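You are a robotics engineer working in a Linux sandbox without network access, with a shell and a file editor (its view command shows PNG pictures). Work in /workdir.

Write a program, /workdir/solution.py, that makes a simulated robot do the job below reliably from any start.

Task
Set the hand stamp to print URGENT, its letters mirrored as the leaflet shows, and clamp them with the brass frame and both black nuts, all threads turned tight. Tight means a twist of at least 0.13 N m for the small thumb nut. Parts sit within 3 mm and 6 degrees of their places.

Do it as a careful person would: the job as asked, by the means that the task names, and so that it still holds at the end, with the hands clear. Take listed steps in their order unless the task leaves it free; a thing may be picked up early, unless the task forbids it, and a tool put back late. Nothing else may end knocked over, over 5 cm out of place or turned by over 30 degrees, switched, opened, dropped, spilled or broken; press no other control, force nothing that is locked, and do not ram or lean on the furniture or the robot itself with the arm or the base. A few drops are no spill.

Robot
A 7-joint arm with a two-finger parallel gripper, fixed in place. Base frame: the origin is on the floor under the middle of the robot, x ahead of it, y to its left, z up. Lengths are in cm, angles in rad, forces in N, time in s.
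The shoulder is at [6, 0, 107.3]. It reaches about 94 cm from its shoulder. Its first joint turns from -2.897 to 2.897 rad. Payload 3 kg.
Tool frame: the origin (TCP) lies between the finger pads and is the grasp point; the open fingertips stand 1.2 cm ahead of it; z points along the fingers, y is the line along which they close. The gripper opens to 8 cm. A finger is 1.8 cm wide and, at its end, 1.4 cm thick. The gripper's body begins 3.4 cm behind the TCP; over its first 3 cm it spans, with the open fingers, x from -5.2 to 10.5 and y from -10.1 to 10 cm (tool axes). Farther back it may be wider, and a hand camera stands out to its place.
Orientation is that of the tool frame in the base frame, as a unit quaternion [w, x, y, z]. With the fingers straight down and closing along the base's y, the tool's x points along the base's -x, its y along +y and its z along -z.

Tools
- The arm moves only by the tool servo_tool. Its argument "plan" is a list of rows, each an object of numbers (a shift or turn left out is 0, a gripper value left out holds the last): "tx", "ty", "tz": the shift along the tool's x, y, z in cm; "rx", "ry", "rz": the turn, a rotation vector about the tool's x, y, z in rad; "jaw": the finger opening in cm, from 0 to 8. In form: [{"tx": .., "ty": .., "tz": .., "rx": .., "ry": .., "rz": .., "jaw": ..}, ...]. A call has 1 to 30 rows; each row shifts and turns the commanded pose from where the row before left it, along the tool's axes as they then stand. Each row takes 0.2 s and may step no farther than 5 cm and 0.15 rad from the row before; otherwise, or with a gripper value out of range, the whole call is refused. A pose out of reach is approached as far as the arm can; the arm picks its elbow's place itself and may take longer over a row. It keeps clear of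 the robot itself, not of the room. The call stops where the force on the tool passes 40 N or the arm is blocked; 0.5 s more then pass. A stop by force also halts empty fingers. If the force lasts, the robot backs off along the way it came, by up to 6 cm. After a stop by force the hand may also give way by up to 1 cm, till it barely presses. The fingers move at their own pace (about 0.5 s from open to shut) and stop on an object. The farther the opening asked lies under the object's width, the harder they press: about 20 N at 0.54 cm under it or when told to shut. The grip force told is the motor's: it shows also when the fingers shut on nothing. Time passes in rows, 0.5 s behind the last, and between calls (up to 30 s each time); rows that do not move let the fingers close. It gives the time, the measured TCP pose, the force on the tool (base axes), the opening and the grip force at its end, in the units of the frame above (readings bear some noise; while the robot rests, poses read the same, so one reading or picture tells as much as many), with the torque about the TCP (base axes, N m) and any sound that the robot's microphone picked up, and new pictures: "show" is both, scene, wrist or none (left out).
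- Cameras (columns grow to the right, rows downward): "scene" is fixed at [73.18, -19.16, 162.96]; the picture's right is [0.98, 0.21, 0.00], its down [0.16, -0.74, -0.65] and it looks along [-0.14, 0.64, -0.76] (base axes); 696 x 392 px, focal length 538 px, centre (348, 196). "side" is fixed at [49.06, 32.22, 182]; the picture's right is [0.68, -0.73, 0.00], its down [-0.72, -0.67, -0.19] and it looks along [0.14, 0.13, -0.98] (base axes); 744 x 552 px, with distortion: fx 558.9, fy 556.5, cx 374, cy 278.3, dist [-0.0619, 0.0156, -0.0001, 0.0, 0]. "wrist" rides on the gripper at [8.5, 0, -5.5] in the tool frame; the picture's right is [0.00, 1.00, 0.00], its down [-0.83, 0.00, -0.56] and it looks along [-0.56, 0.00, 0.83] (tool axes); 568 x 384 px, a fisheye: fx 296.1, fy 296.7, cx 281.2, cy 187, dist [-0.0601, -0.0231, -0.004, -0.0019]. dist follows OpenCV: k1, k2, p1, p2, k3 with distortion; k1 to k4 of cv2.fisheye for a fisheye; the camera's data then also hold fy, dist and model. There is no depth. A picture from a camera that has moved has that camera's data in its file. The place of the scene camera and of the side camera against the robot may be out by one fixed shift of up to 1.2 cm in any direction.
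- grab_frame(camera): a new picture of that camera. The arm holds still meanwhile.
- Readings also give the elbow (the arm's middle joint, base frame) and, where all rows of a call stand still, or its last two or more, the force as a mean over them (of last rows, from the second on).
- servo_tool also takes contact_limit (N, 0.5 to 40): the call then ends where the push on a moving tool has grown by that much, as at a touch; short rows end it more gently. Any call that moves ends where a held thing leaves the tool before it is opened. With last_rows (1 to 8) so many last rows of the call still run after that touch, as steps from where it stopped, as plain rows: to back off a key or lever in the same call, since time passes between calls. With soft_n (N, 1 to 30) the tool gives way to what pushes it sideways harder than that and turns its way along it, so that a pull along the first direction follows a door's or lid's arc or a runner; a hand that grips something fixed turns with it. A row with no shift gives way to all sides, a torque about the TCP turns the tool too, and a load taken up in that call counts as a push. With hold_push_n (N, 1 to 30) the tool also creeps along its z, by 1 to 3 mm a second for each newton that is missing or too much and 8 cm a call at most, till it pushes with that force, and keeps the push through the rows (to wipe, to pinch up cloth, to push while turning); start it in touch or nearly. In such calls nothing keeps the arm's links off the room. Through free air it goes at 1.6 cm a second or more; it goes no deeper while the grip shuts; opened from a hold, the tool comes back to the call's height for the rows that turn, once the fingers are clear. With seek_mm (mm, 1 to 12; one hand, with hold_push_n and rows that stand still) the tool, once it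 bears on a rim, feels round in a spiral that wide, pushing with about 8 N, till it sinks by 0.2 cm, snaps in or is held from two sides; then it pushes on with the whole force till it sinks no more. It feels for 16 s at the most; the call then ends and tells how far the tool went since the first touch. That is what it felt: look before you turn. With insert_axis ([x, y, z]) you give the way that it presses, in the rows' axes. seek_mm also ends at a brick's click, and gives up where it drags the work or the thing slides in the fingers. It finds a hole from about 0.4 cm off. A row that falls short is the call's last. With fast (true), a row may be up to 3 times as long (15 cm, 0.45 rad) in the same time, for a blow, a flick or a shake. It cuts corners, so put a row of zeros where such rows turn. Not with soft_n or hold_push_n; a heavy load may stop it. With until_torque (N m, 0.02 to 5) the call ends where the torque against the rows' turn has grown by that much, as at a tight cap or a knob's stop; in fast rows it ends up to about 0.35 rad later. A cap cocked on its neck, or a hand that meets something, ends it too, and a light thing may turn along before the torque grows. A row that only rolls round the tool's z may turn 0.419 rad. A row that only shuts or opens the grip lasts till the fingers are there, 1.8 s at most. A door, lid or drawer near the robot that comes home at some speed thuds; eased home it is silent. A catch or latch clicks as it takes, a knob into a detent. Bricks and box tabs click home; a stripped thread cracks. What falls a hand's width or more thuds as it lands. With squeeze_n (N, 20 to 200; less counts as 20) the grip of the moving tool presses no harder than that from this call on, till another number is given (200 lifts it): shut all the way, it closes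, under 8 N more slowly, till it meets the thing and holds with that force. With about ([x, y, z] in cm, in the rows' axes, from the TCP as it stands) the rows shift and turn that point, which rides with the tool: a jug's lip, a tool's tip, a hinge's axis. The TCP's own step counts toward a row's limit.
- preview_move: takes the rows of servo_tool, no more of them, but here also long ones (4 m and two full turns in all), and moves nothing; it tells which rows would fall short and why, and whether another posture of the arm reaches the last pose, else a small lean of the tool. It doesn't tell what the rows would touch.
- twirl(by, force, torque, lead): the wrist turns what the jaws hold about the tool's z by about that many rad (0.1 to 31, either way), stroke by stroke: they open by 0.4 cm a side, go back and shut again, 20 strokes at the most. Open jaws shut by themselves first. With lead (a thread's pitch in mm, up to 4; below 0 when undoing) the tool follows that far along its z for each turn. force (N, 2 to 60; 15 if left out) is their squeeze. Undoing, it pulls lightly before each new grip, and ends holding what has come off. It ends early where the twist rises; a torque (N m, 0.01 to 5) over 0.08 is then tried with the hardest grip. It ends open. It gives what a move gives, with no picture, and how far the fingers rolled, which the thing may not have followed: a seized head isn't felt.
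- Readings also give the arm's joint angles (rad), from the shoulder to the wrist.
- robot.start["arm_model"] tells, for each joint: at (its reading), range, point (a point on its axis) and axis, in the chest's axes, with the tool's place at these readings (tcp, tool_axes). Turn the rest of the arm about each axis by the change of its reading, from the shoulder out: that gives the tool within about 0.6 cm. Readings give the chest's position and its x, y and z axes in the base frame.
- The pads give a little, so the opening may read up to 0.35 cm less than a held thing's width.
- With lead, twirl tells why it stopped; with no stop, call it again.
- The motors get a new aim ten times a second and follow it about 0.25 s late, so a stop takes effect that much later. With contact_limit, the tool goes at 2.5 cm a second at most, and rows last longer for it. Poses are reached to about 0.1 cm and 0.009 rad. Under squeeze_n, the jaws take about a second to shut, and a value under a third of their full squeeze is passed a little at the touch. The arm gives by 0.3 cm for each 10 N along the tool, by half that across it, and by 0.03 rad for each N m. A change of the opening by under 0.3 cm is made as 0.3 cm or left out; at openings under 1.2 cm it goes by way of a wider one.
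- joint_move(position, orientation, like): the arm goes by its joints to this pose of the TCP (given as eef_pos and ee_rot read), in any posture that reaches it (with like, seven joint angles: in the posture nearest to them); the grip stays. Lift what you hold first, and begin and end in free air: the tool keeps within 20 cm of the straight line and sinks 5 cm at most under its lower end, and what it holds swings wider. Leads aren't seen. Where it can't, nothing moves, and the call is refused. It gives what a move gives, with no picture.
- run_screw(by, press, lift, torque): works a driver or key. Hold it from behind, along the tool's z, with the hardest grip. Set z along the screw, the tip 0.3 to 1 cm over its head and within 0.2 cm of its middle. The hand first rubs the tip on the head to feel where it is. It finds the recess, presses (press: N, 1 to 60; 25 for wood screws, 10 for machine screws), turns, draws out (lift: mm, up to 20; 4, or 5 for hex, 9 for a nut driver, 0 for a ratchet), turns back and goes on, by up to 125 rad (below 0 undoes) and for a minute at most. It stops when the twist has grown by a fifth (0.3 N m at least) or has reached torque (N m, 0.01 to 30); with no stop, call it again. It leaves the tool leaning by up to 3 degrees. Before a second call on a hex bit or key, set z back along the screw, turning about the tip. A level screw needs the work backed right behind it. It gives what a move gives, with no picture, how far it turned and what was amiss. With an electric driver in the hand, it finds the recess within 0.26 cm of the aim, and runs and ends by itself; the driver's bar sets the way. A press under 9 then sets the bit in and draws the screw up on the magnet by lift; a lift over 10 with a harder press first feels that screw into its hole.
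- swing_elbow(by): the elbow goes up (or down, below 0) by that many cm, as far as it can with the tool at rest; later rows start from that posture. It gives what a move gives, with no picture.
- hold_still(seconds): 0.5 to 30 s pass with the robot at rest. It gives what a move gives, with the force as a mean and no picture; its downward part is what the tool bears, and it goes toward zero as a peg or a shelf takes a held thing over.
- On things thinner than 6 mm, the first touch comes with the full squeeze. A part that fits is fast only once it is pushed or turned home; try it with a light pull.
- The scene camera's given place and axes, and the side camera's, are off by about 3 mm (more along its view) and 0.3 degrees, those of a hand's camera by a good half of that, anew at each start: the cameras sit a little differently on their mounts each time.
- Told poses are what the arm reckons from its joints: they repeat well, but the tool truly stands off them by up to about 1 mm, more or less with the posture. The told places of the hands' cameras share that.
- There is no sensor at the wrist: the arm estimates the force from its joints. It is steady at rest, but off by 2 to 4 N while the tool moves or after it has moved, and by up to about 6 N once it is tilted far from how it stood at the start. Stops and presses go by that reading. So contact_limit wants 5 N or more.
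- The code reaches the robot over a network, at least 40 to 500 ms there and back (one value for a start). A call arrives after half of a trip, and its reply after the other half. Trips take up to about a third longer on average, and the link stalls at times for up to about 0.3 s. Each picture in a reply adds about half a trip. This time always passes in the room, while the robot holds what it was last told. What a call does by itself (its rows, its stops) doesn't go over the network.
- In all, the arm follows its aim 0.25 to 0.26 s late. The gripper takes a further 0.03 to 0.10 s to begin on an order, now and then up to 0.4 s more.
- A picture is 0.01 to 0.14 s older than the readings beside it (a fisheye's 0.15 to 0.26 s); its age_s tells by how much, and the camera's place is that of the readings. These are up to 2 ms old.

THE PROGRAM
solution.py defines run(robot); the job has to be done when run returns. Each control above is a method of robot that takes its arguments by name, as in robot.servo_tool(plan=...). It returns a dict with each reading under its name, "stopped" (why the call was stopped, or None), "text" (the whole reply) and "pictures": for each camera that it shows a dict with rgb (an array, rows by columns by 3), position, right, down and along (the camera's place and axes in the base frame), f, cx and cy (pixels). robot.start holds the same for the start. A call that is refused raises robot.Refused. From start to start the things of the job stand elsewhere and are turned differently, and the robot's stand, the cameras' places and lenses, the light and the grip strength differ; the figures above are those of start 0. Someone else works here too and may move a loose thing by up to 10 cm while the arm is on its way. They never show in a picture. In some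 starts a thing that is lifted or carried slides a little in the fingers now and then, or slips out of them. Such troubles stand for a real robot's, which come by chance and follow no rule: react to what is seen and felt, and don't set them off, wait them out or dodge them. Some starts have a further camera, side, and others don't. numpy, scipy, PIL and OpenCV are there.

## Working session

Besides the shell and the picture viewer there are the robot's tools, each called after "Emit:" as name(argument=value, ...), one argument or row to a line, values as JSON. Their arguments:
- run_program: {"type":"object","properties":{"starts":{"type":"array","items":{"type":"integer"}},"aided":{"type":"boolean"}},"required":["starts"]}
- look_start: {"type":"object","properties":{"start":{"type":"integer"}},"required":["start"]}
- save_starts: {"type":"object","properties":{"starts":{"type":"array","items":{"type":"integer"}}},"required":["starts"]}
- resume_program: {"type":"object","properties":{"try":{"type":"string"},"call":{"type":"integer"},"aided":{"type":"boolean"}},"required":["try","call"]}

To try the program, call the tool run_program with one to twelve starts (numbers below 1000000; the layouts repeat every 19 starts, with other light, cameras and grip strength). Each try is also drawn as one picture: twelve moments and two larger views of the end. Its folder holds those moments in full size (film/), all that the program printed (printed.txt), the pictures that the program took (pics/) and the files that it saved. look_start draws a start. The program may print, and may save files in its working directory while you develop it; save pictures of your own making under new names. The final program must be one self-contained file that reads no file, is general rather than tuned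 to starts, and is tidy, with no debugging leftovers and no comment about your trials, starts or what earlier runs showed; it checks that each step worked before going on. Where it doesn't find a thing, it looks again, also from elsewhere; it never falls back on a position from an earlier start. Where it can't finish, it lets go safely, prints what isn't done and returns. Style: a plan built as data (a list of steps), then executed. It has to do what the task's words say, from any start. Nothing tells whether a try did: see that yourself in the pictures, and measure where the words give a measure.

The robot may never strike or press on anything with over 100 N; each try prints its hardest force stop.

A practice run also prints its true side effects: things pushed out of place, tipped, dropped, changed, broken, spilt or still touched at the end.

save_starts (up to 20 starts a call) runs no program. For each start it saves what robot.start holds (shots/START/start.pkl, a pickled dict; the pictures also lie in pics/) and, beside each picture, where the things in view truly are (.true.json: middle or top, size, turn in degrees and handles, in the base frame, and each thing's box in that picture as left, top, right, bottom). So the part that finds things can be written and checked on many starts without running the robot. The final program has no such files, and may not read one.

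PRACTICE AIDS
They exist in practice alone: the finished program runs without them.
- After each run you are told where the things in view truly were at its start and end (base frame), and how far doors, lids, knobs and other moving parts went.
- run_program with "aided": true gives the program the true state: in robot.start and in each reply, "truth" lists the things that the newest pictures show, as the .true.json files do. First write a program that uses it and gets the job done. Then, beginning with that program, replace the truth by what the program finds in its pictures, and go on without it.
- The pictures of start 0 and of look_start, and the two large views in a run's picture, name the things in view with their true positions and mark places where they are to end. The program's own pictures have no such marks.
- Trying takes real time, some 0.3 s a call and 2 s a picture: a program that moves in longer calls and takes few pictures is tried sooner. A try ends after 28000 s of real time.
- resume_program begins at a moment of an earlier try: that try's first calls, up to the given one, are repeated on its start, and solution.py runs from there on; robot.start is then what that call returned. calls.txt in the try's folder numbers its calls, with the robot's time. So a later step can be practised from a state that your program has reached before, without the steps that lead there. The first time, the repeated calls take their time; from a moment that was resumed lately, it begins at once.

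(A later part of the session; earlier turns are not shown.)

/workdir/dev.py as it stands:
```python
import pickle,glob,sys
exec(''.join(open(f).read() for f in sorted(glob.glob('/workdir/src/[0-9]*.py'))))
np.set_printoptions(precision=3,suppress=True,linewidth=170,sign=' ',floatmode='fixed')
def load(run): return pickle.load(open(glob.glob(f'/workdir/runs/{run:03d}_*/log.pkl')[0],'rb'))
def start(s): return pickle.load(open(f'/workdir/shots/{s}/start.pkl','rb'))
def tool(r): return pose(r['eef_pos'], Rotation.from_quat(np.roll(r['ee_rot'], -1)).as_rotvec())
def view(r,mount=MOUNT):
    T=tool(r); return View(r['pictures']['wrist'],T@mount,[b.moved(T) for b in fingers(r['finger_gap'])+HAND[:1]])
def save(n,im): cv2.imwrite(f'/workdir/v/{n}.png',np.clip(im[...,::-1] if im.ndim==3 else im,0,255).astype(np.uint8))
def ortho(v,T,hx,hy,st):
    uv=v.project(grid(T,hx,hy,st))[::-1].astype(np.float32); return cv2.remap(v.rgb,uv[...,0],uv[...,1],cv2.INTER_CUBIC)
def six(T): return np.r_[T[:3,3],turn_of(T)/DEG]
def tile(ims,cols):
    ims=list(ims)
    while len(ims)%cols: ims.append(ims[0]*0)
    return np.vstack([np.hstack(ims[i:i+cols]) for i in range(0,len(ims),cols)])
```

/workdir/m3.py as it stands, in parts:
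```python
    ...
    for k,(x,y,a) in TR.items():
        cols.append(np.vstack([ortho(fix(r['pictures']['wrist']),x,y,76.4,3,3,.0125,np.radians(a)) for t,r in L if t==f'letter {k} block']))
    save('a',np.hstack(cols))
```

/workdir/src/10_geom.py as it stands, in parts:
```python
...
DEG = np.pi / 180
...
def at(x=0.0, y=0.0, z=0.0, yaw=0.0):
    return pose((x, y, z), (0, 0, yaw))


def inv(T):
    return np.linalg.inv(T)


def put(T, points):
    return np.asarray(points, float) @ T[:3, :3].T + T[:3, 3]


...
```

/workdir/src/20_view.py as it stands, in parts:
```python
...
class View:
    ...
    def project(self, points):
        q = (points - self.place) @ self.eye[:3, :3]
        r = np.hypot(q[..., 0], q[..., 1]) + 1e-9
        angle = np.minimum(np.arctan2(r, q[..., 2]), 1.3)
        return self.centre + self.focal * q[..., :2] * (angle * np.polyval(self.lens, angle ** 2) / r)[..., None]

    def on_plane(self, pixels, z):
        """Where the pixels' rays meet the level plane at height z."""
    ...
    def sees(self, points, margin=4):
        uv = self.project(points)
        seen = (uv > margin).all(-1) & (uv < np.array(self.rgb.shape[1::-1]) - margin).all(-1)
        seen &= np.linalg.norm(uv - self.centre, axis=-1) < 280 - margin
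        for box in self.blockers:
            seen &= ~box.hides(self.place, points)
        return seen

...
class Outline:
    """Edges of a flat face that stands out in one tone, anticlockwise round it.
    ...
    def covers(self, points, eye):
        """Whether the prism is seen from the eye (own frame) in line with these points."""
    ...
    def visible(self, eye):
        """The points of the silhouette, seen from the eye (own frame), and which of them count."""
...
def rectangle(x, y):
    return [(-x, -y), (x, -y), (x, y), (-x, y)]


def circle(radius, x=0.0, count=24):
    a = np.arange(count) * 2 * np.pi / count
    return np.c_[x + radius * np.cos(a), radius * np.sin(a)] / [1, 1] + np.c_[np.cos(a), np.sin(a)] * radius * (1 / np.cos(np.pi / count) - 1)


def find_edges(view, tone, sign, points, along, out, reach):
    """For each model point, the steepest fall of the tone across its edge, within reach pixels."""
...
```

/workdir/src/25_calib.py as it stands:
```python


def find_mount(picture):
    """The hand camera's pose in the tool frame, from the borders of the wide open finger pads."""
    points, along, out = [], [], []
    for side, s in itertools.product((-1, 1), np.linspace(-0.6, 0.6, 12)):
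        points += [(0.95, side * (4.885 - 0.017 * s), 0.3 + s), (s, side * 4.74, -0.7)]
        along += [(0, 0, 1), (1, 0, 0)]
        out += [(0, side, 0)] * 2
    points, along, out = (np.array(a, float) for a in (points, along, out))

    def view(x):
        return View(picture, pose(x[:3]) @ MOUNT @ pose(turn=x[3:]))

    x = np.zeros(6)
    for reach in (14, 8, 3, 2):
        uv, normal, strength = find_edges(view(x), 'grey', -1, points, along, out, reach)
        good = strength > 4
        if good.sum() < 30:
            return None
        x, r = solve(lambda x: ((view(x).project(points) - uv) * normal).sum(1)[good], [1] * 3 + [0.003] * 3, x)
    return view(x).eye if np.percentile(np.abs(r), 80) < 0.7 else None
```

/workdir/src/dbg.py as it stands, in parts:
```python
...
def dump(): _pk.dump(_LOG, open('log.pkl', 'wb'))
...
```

View /workdir/v/a.png

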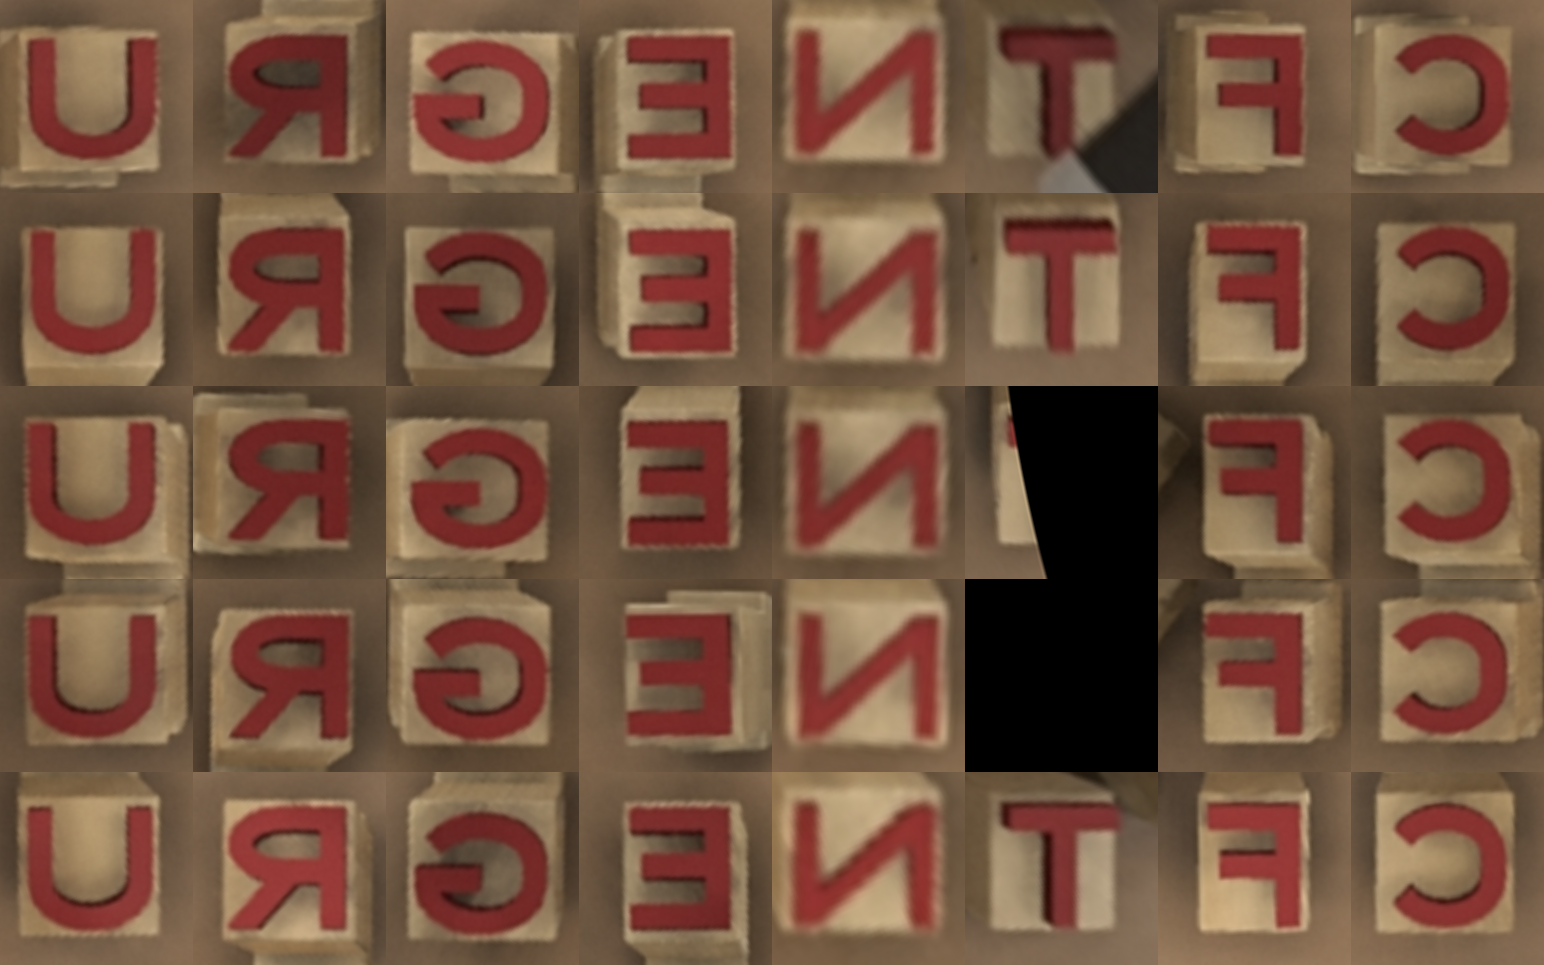

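```bash
cd /workdir; sed -i 's/(s, side \* 4.74, -0.7)/(s, side * 4.74, -0.645)/' src/25_calib.py; cat > m7.py <<'E'
from dev import *
from scipy.optimize import least_squares
L=load(5); M=find_mount(start(14)['pictures']['wrist']); M18=find_mount(start(18)['pictures']['wrist']); L4=load(4); L2=load(2)
P={'u':(40.2,49.4,-45),'r':(48.9,55.3,110),'g':(53.8,46.2,75),'e':(58.4,22.7,180),'n':(57.1,61,104),'t':(42.6,40.7,-75),'f':(44.4,38.3,-39),'c':(53.8,39.5,-49)}
TR={'u':(44.3,43.5,71),'r':(57.2,28,54),'g':(31.7,28.2,-161),'e':(51.5,11.2,27),'n':(31.6,42.8,-130),'t':(63.1,24.6,-31),'f':(33.8,34.8,-39),'c':(43.2,36,-49)}
def arc(cx,cy,a,b,t0,t1,n): t=np.radians(np.linspace(t0,t1,n)); return [tuple(p) for p in np.c_[cx+a*np.cos(t),cy+b*np.sin(t)]]
G={'u':[[(-.77,.75)]+arc(0,-.2,.77,.55,180,360,8)+[(.77,.75),(.48,.75)]+arc(0,-.2,.48,.27,360,180,6)+[(-.48,.75)]],
't':[[(-.68,.75),(-.68,.47),(-.145,.47),(-.145,-.75),(.145,-.75),(.145,.47),(.68,.47),(.68,.75)]],
'e':[[(-.62,.75),(-.62,.47),(.33,.47),(.33,.14),(-.48,.14),(-.48,-.14),(.33,-.14),(.33,-.47),(-.62,-.47),(-.62,-.75),(.62,-.75),(.62,.75)]],
'f':[[(-.58,.75),(-.58,.47),(.29,.47),(.29,.14),(-.45,.14),(-.45,-.14),(.29,-.14),(.29,-.75),(.58,-.75),(.58,.75)]],
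'n':[[(-.87,.75),(-.87,-.75),(-.58,-.75),(.58,.33),(.58,-.75),(.87,-.75),(.87,.75),(.58,.75),(-.58,-.33),(-.58,.75)]],
'r':[[(.72,.75)]+arc(-.1,.31,.62,.44,90,250,6)+[(-.15,-.14),(-.72,-.75),(-.36,-.75),(.2,-.14),(.43,-.14),(.43,-.75),(.72,-.75)],[(.43,.47),(.43,.15),(-.1,.15),(-.42,.31),(-.1,.47)]],
'c':[arc(-.03,0,.72,.75,-135,135,11)+arc(-.03,0,.43,.47,135,-135,9)],
'g':[[(-.82,.05)]+arc(0,0,.82,.75,195,500,12)+arc(0,0,.53,.47,500,230,9)+[(-.45,-.22),(0,-.22),(0,.05)]]}
W={'u':1.8,'r':1.7,'g':1.9,'e':1.5,'n':2.0,'t':1.6,'f':1.4,'c':1.8}
out={};ims=[]
for k in P:
    obs=[(view(r,M),at(P[k][0],P[k][1],74,P[k][2]*DEG)) for t,r in L if t==k and 'wrist' in r['pictures']]
    obs+=[(view(r,M18),at(TR[k][0],TR[k][1],74,TR[k][2]*DEG)) for t,r in L4+L2 if t.startswith(f'letter {k} block') and 'wrist' in r['pictures']]
    obs=[(v,T) for v,T in obs if v.sees(put(T,[[0,0,2.4]]),30).all() and np.linalg.norm(v.place-T[:3,3])<15.5]
    loops=[np.array(l) for l in G[k]]; dims=np.array([W[k]/2,.9,2.2,0,0]); Ts=[T for v,T in obs]
    for it in range(5):
        O=Outline(loops,2.4,'red',wall=2.4-dims[2],step=.1,trim=.06)
        B=Outline([np.array(rectangle(*dims[:2]))+dims[3:]],dims[2],'grey',0,step=.1)
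        V=np.vstack(loops); idx=[]; o=0
        for l in loops: idx+=[(o+i,o+(i+1)%len(l)) for i in range(len(l))]; o+=len(l)
        # barycentric of samples
        A=np.zeros((len(O.points),len(V)))
        for j,p in enumerate(O.points[:,:2]):
            best=min(((np.linalg.norm(V[a]+s*(V[b]-V[a])-p),a,b,s) for a,b in idx for s in [np.clip((p-V[a])@(V[b]-V[a])/((V[b]-V[a])**2).sum(),0,1)]))
            A[j,best[1]]=1-best[3]; A[j,best[2]]=best[3]
        ms=[]
        for i,(v,_) in enumerate(obs):
            Ts[i],sh=fit([O],Ts[i],[v],reaches=(6,3,2)); T=Ts[i]; e=put(inv(T),v.place)
            p,ok=O.visible(e); uv,n,s=find_edges(v,'red',1,put(T,p),O.along@T[:3,:3].T,O.out@T[:3,:3].T,2.5); ok&=(s>4)&v.sees(put(T,p))
            okb=~O.covers(B.points-.06*B.out,e)&~O.covers(B.points,e)&v.sees(put(T,B.points))
            uvb,nb,sb=find_edges(v,'grey',0,put(T,B.points),B.along@T[:3,:3].T,B.out@T[:3,:3].T,2.5); okb&=sb>5
            ms.append((v,T,p[:,2]<2.39,uv,n,ok,uvb,nb,okb))
        nv=V.size; U=(B.points[:,:2]-dims[3:])/dims[:2]
        def res(x):
            Vv=V+x[:nv].reshape(-1,2); d=dims+x[nv:nv+5]; r=[]
            for i,(v,T,low,uv,n,ok,uvb,nb,okb) in enumerate(ms):
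                T=T@at(*x[nv+5+3*i:nv+7+3*i],0,x[nv+7+3*i])
                r.append(((v.project(put(T,np.c_[A@Vv,np.where(low,d[2],2.4)]))-uv)*n).sum(1)[ok])
                r.append(((v.project(put(T,np.c_[U*d[:2]+d[3:],np.full(len(U),d[2])]))-uvb)*nb).sum(1)[okb])
            return np.concatenate(r+[x[:nv]/.03*.3,x[nv+3:nv+5]*300])
        s=least_squares(res,np.zeros(nv+5+3*len(ms)),loss='soft_l1',f_scale=.3,max_nfev=8); x=s.x
        Vv=V+x[:nv].reshape(-1,2); dims=dims+x[nv:nv+5]; o=0
        for i,l in enumerate(loops): loops[i]=Vv[o:o+len(l)]; o+=len(l)
    print(k,len(obs),dims[:3]*[2,2,1],np.median(abs(s.fun)).round(3),Vv.min(0),Vv.max(0))
    out[k]=[np.round(l*100).astype(int).ravel().tolist() for l in loops]
    im=np.ascontiguousarray(ortho(obs[-1][0] if k in 'nt' else obs[1][0],(Ts[-1] if k in 'nt' else Ts[1])@at(z=2.4),1.2,1.2,.00625))
    cv2.polylines(im,[np.int32(np.round(l*[160,-160]+192)) for l in loops],True,(0,255,255)); ims.append(im)
pickle.dump(out,open('glyphs.pkl','wb')); save('a',tile(ims,4))
for k in out: print(k,out[k])
E
python3 m7.py
```

```text
u 10 [ 1.774  1.789  2.211] 0.181 [-0.777 -0.724] [ 0.757  0.757]
r 7 [ 1.690  1.777  2.198] 0.182 [-0.718 -0.749] [ 0.718  0.731]
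g 7 [ 1.893  1.785  2.190] 0.181 [-0.799 -0.742] [ 0.838  0.750]
e 7 [ 1.505  1.802  2.192] 0.163 [-0.621 -0.740] [ 0.602  0.742]
n 6 [ 1.907  1.789  2.250] 0.2 [-0.829 -0.768] [ 0.906  0.734]
t 7 [ 1.592  1.699  2.159] 0.16 [-0.651 -0.670] [ 0.644  0.786]
f 7 [ 1.403  1.808  2.186] 0.188 [-0.578 -0.732] [ 0.554  0.751]
c 9 [ 1.744  1.781  2.176] 0.197 [-0.666 -0.733] [ 0.705  0.746]
u [[-78, 75, -76, -17, -71, -39, -50, -61, -14, -72, 20, -71, 51, -58, 69, -39, 76, -16, 75, 76, 49, 76, 49, -16, 40, -32, 17, -45, -14, -45, -37, -36, -49, -22, -51, 75]]
r [[72, 73, -11, 73, -40, 67, -64, 49, -72, 25, -61, 1, -33, -17, -19, -14, -71, -75, -37, -75, 13, -19, 44, -20, 46, -73, 72, -74], [44, 46, 43, 9, -18, 9, -47, 26, -19, 46]]
g [[-80, 8, -79, -30, -62, -54, -28, -72, 14, -74, 53, -62, 78, -36, 84, 5, 76, 40, 48, 65, 8, 75, -33, 70, -68, 49, -51, 29, -17, 46, 19, 46, 47, 33, 56, 12, 53, -27, 28, -44, -9, -47, -36, -37, -46, -23, -1, -20, -1, 8]]
e [[-61, 74, -62, 48, 32, 46, 30, 18, -47, 16, -46, -11, 32, -12, 32, -46, -62, -48, -61, -74, 60, -74, 60, 74]]
n [[-81, 73, -83, -74, -59, -75, 63, 36, 64, -75, 89, -77, 91, 73, 64, 72, -55, -37, -57, 73]]
t [[-65, 78, -65, 56, -12, 53, -10, -67, 10, -66, 11, 55, 63, 57, 64, 79]]
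f [[-56, 75, -58, 49, 27, 47, 27, 15, -42, 14, -42, -12, 28, -13, 29, -73, 54, -73, 55, 74]]
c [[-55, -58, -20, -73, 15, -73, 48, -58, 68, -32, 70, 6, 66, 36, 42, 62, 7, 75, -30, 72, -67, 48, -49, 32, -14, 49, 21, 44, 41, 27, 44, -1, 40, -28, 18, -44, -11, -48, -34, -41]]
```

View /workdir/v/a.png

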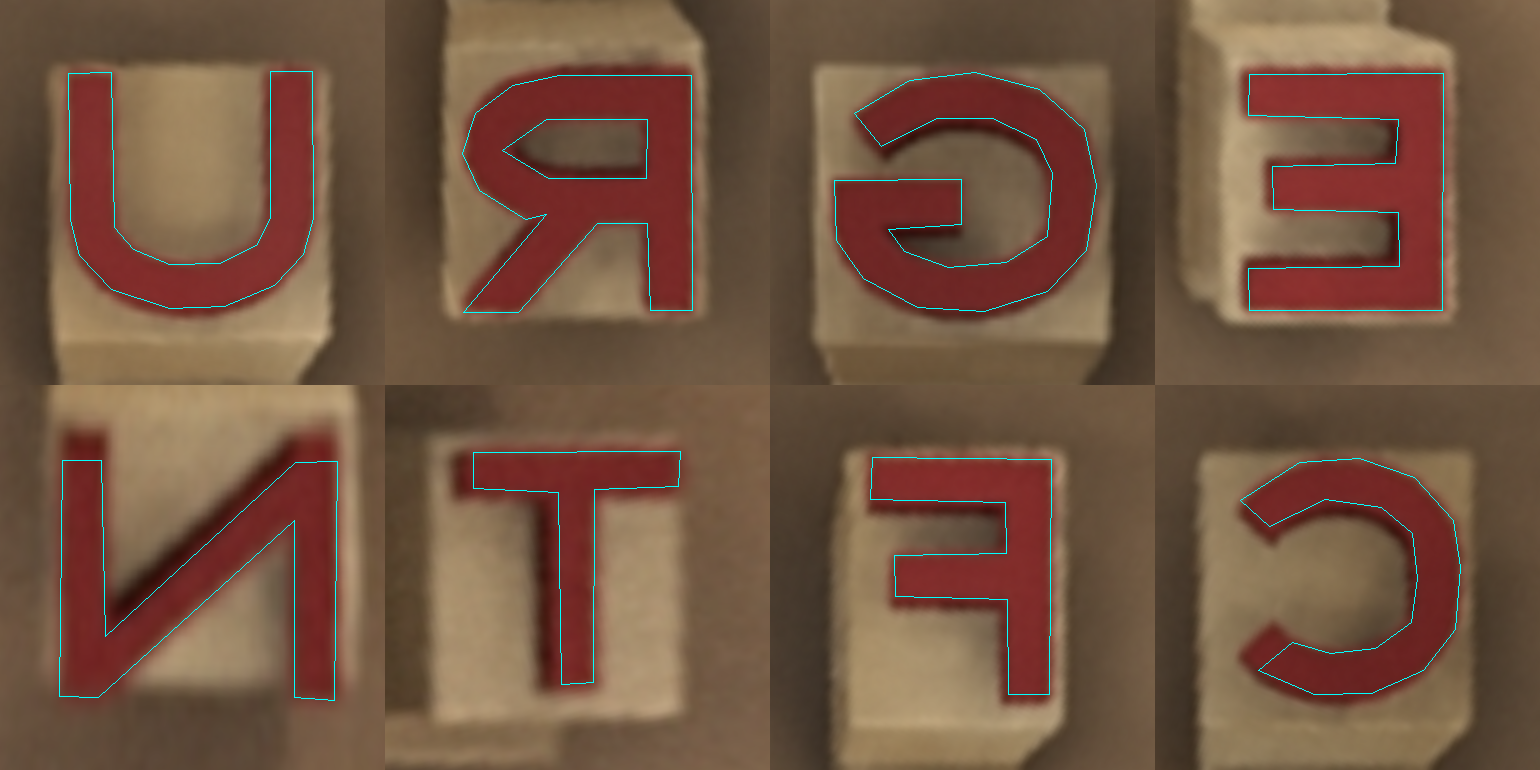

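```bash
cd /workdir; cat > m8.py <<'E'
from dev import *
L=load(5); M=find_mount(start(14)['pictures']['wrist']); M18=find_mount(start(18)['pictures']['wrist']); L4=load(4); L2=load(2); L3=load(3)
HO=Outline([rectangle(9.3,1.8)],0,'blue')
ims=[]
def ruled(im,hx,hy,st):
    im=np.ascontiguousarray(im)
    for x in (-9.3,-7.9,-5.3,5.3,7.9,9.3): cv2.line(im,(round((x+hx)/st),0),(round((x+hx)/st),14),(255,0,0)); cv2.line(im,(round((x+hx)/st),im.shape[0]//2-3),(round((x+hx)/st),im.shape[0]//2+3),(255,0,0))
    for y in (-1.25,-.95,0,.95,1.25): 
        for x in (0,im.shape[1]//2): cv2.line(im,(x,round((y+hy)/st)),(x+12,round((y+hy)/st)),(255,0,0))
    return im
for r in [r for t,r in L3 if t=='lean 34'][1:]+[L2[1][1],L2[6][1]]:
    v=view(r,M18); T,s=fit([HO],at(58.7,39.6,82.15,-45*DEG),[v],RAISED); print(six(T),s); ims.append(ruled(ortho(v,T,9.6,2,.01),9.6,2,.01))
FO=Outline([rectangle(9.3,1.8)],0,'brass')
for r in [r for t,r in L4 if t=='frame' and 'wrist' in r['pictures']][3:5:2]:
    v=view(r,M18); T,s=fit([FO],at(57.4,20,75.8,-45*DEG),[v],RAISED); print(six(T),s); ims.append(ruled(ortho(v,T,9.6,2,.01),9.6,2,.01))
save('a',tile(ims,1))
from scipy.optimize import minimize
Vs=[view(r,M) for t,r in L if t=='frame' and 'wrist' in r['pictures']]
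for v in Vs:
    T,s=fit([FO],at(67.2,26.8,75.8,-49*DEG),[v],RAISED); o=[]
    for name,loop in (('win',rectangle(5.3,.95)[::-1]),('h1',circle(.27,7.9,12)[::-1]),('h2',circle(.27,-7.9,12)[::-1])):
        O=Outline([loop],0,'brass'); uv,n,st=find_edges(v,'brass',1,put(T,O.points),O.along@T[:3,:3].T,O.out@T[:3,:3].T,4)
        q=put(inv(T),v.on_plane(uv,T[2,3])); ok=v.sees(put(T,O.points))&(st>4)
        if name=='win': o+=[np.median(q[ok&(O.out[:,k]*sg>.9),k]) if (ok&(O.out[:,k]*sg>.9)).any() else 0 for k in (0,1) for sg in (-1,1)]
        elif ok.sum()>8:
            A=np.c_[2*q[ok,:2],np.ones(ok.sum())]; c=np.linalg.lstsq(A,(q[ok,:2]**2).sum(1),rcond=None)[0]; o+=[c[0],c[1],np.sqrt(c[2]+c[0]**2+c[1]**2)]
    print(six(T)[[0,1,2,5]],round(s,2),np.array(o))
Vs=[view(r,M) for t,r in L if t=='nut' and 'wrist' in r['pictures']]
for R in (1.05,1.08,1.1):
    NO=Outline([circle(R)],1,'wood',-1,wall=1); T,s=fit([NO],at(48.1,31,74),Vs,(1,1,.5,0,0,0)); print(R,six(T),s,fit.last[0][6],np.median(abs(fit.last[1])))
save('b',tile([ortho(v,T@at(z=1),1.6,1.6,.01) for v in Vs],5))
E
python3 m8.py
```

```text
[ 58.700  39.591  82.183   0.000   0.000 -44.923] 1.0
[ 58.632  39.601  82.172   0.000   0.000 -44.965] 0.9034090909090909
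[ 58.696  39.604  82.182   0.000   0.000 -44.843] 0.9875
[ 57.305  20.138  76.081   0.000   0.000 -45.099] 0.7734375
[ 67.186  26.813  75.714 -48.902] 0.88 [ 5.309 -5.294  0.931 -0.927  7.969 -0.025  0.241 -7.970  0.002  0.190]
[ 67.189  26.793  75.694 -48.902] 0.97 [ 5.249 -5.333  0.926 -0.928  7.975 -0.013  0.230 -7.993 -0.005  0.212]
[ 67.191  26.778  75.741 -49.035] 0.94 [ 5.301 -5.324  0.918 -0.927  7.961 -0.026  0.222 -7.978 -0.005  0.225]
[ 67.164  26.789  75.770 -49.151] 0.94 [ 5.269 -5.288  0.921 -0.926  7.943 -0.005  0.205 -7.972 -0.009  0.229]
[ 67.046  26.877  75.924 -49.089] 0.94 [ 5.270 -5.133  0.894 -0.916  7.941  0.001  0.197]
1.05 [ 48.074  31.004  73.923   0.000   0.000   0.000] 0.6166666666666667 -0.35115801618054054 0.4473671216071945
1.08 [ 48.080  31.001  73.843   0.000   0.000   0.000] 0.475 -0.4710297209821069 0.42922422998008225
1.1 [ 48.083  30.991  73.777   0.000   0.000   0.000] 0.4166666666666667 -0.3696029615398063 0.4562948039608953
```

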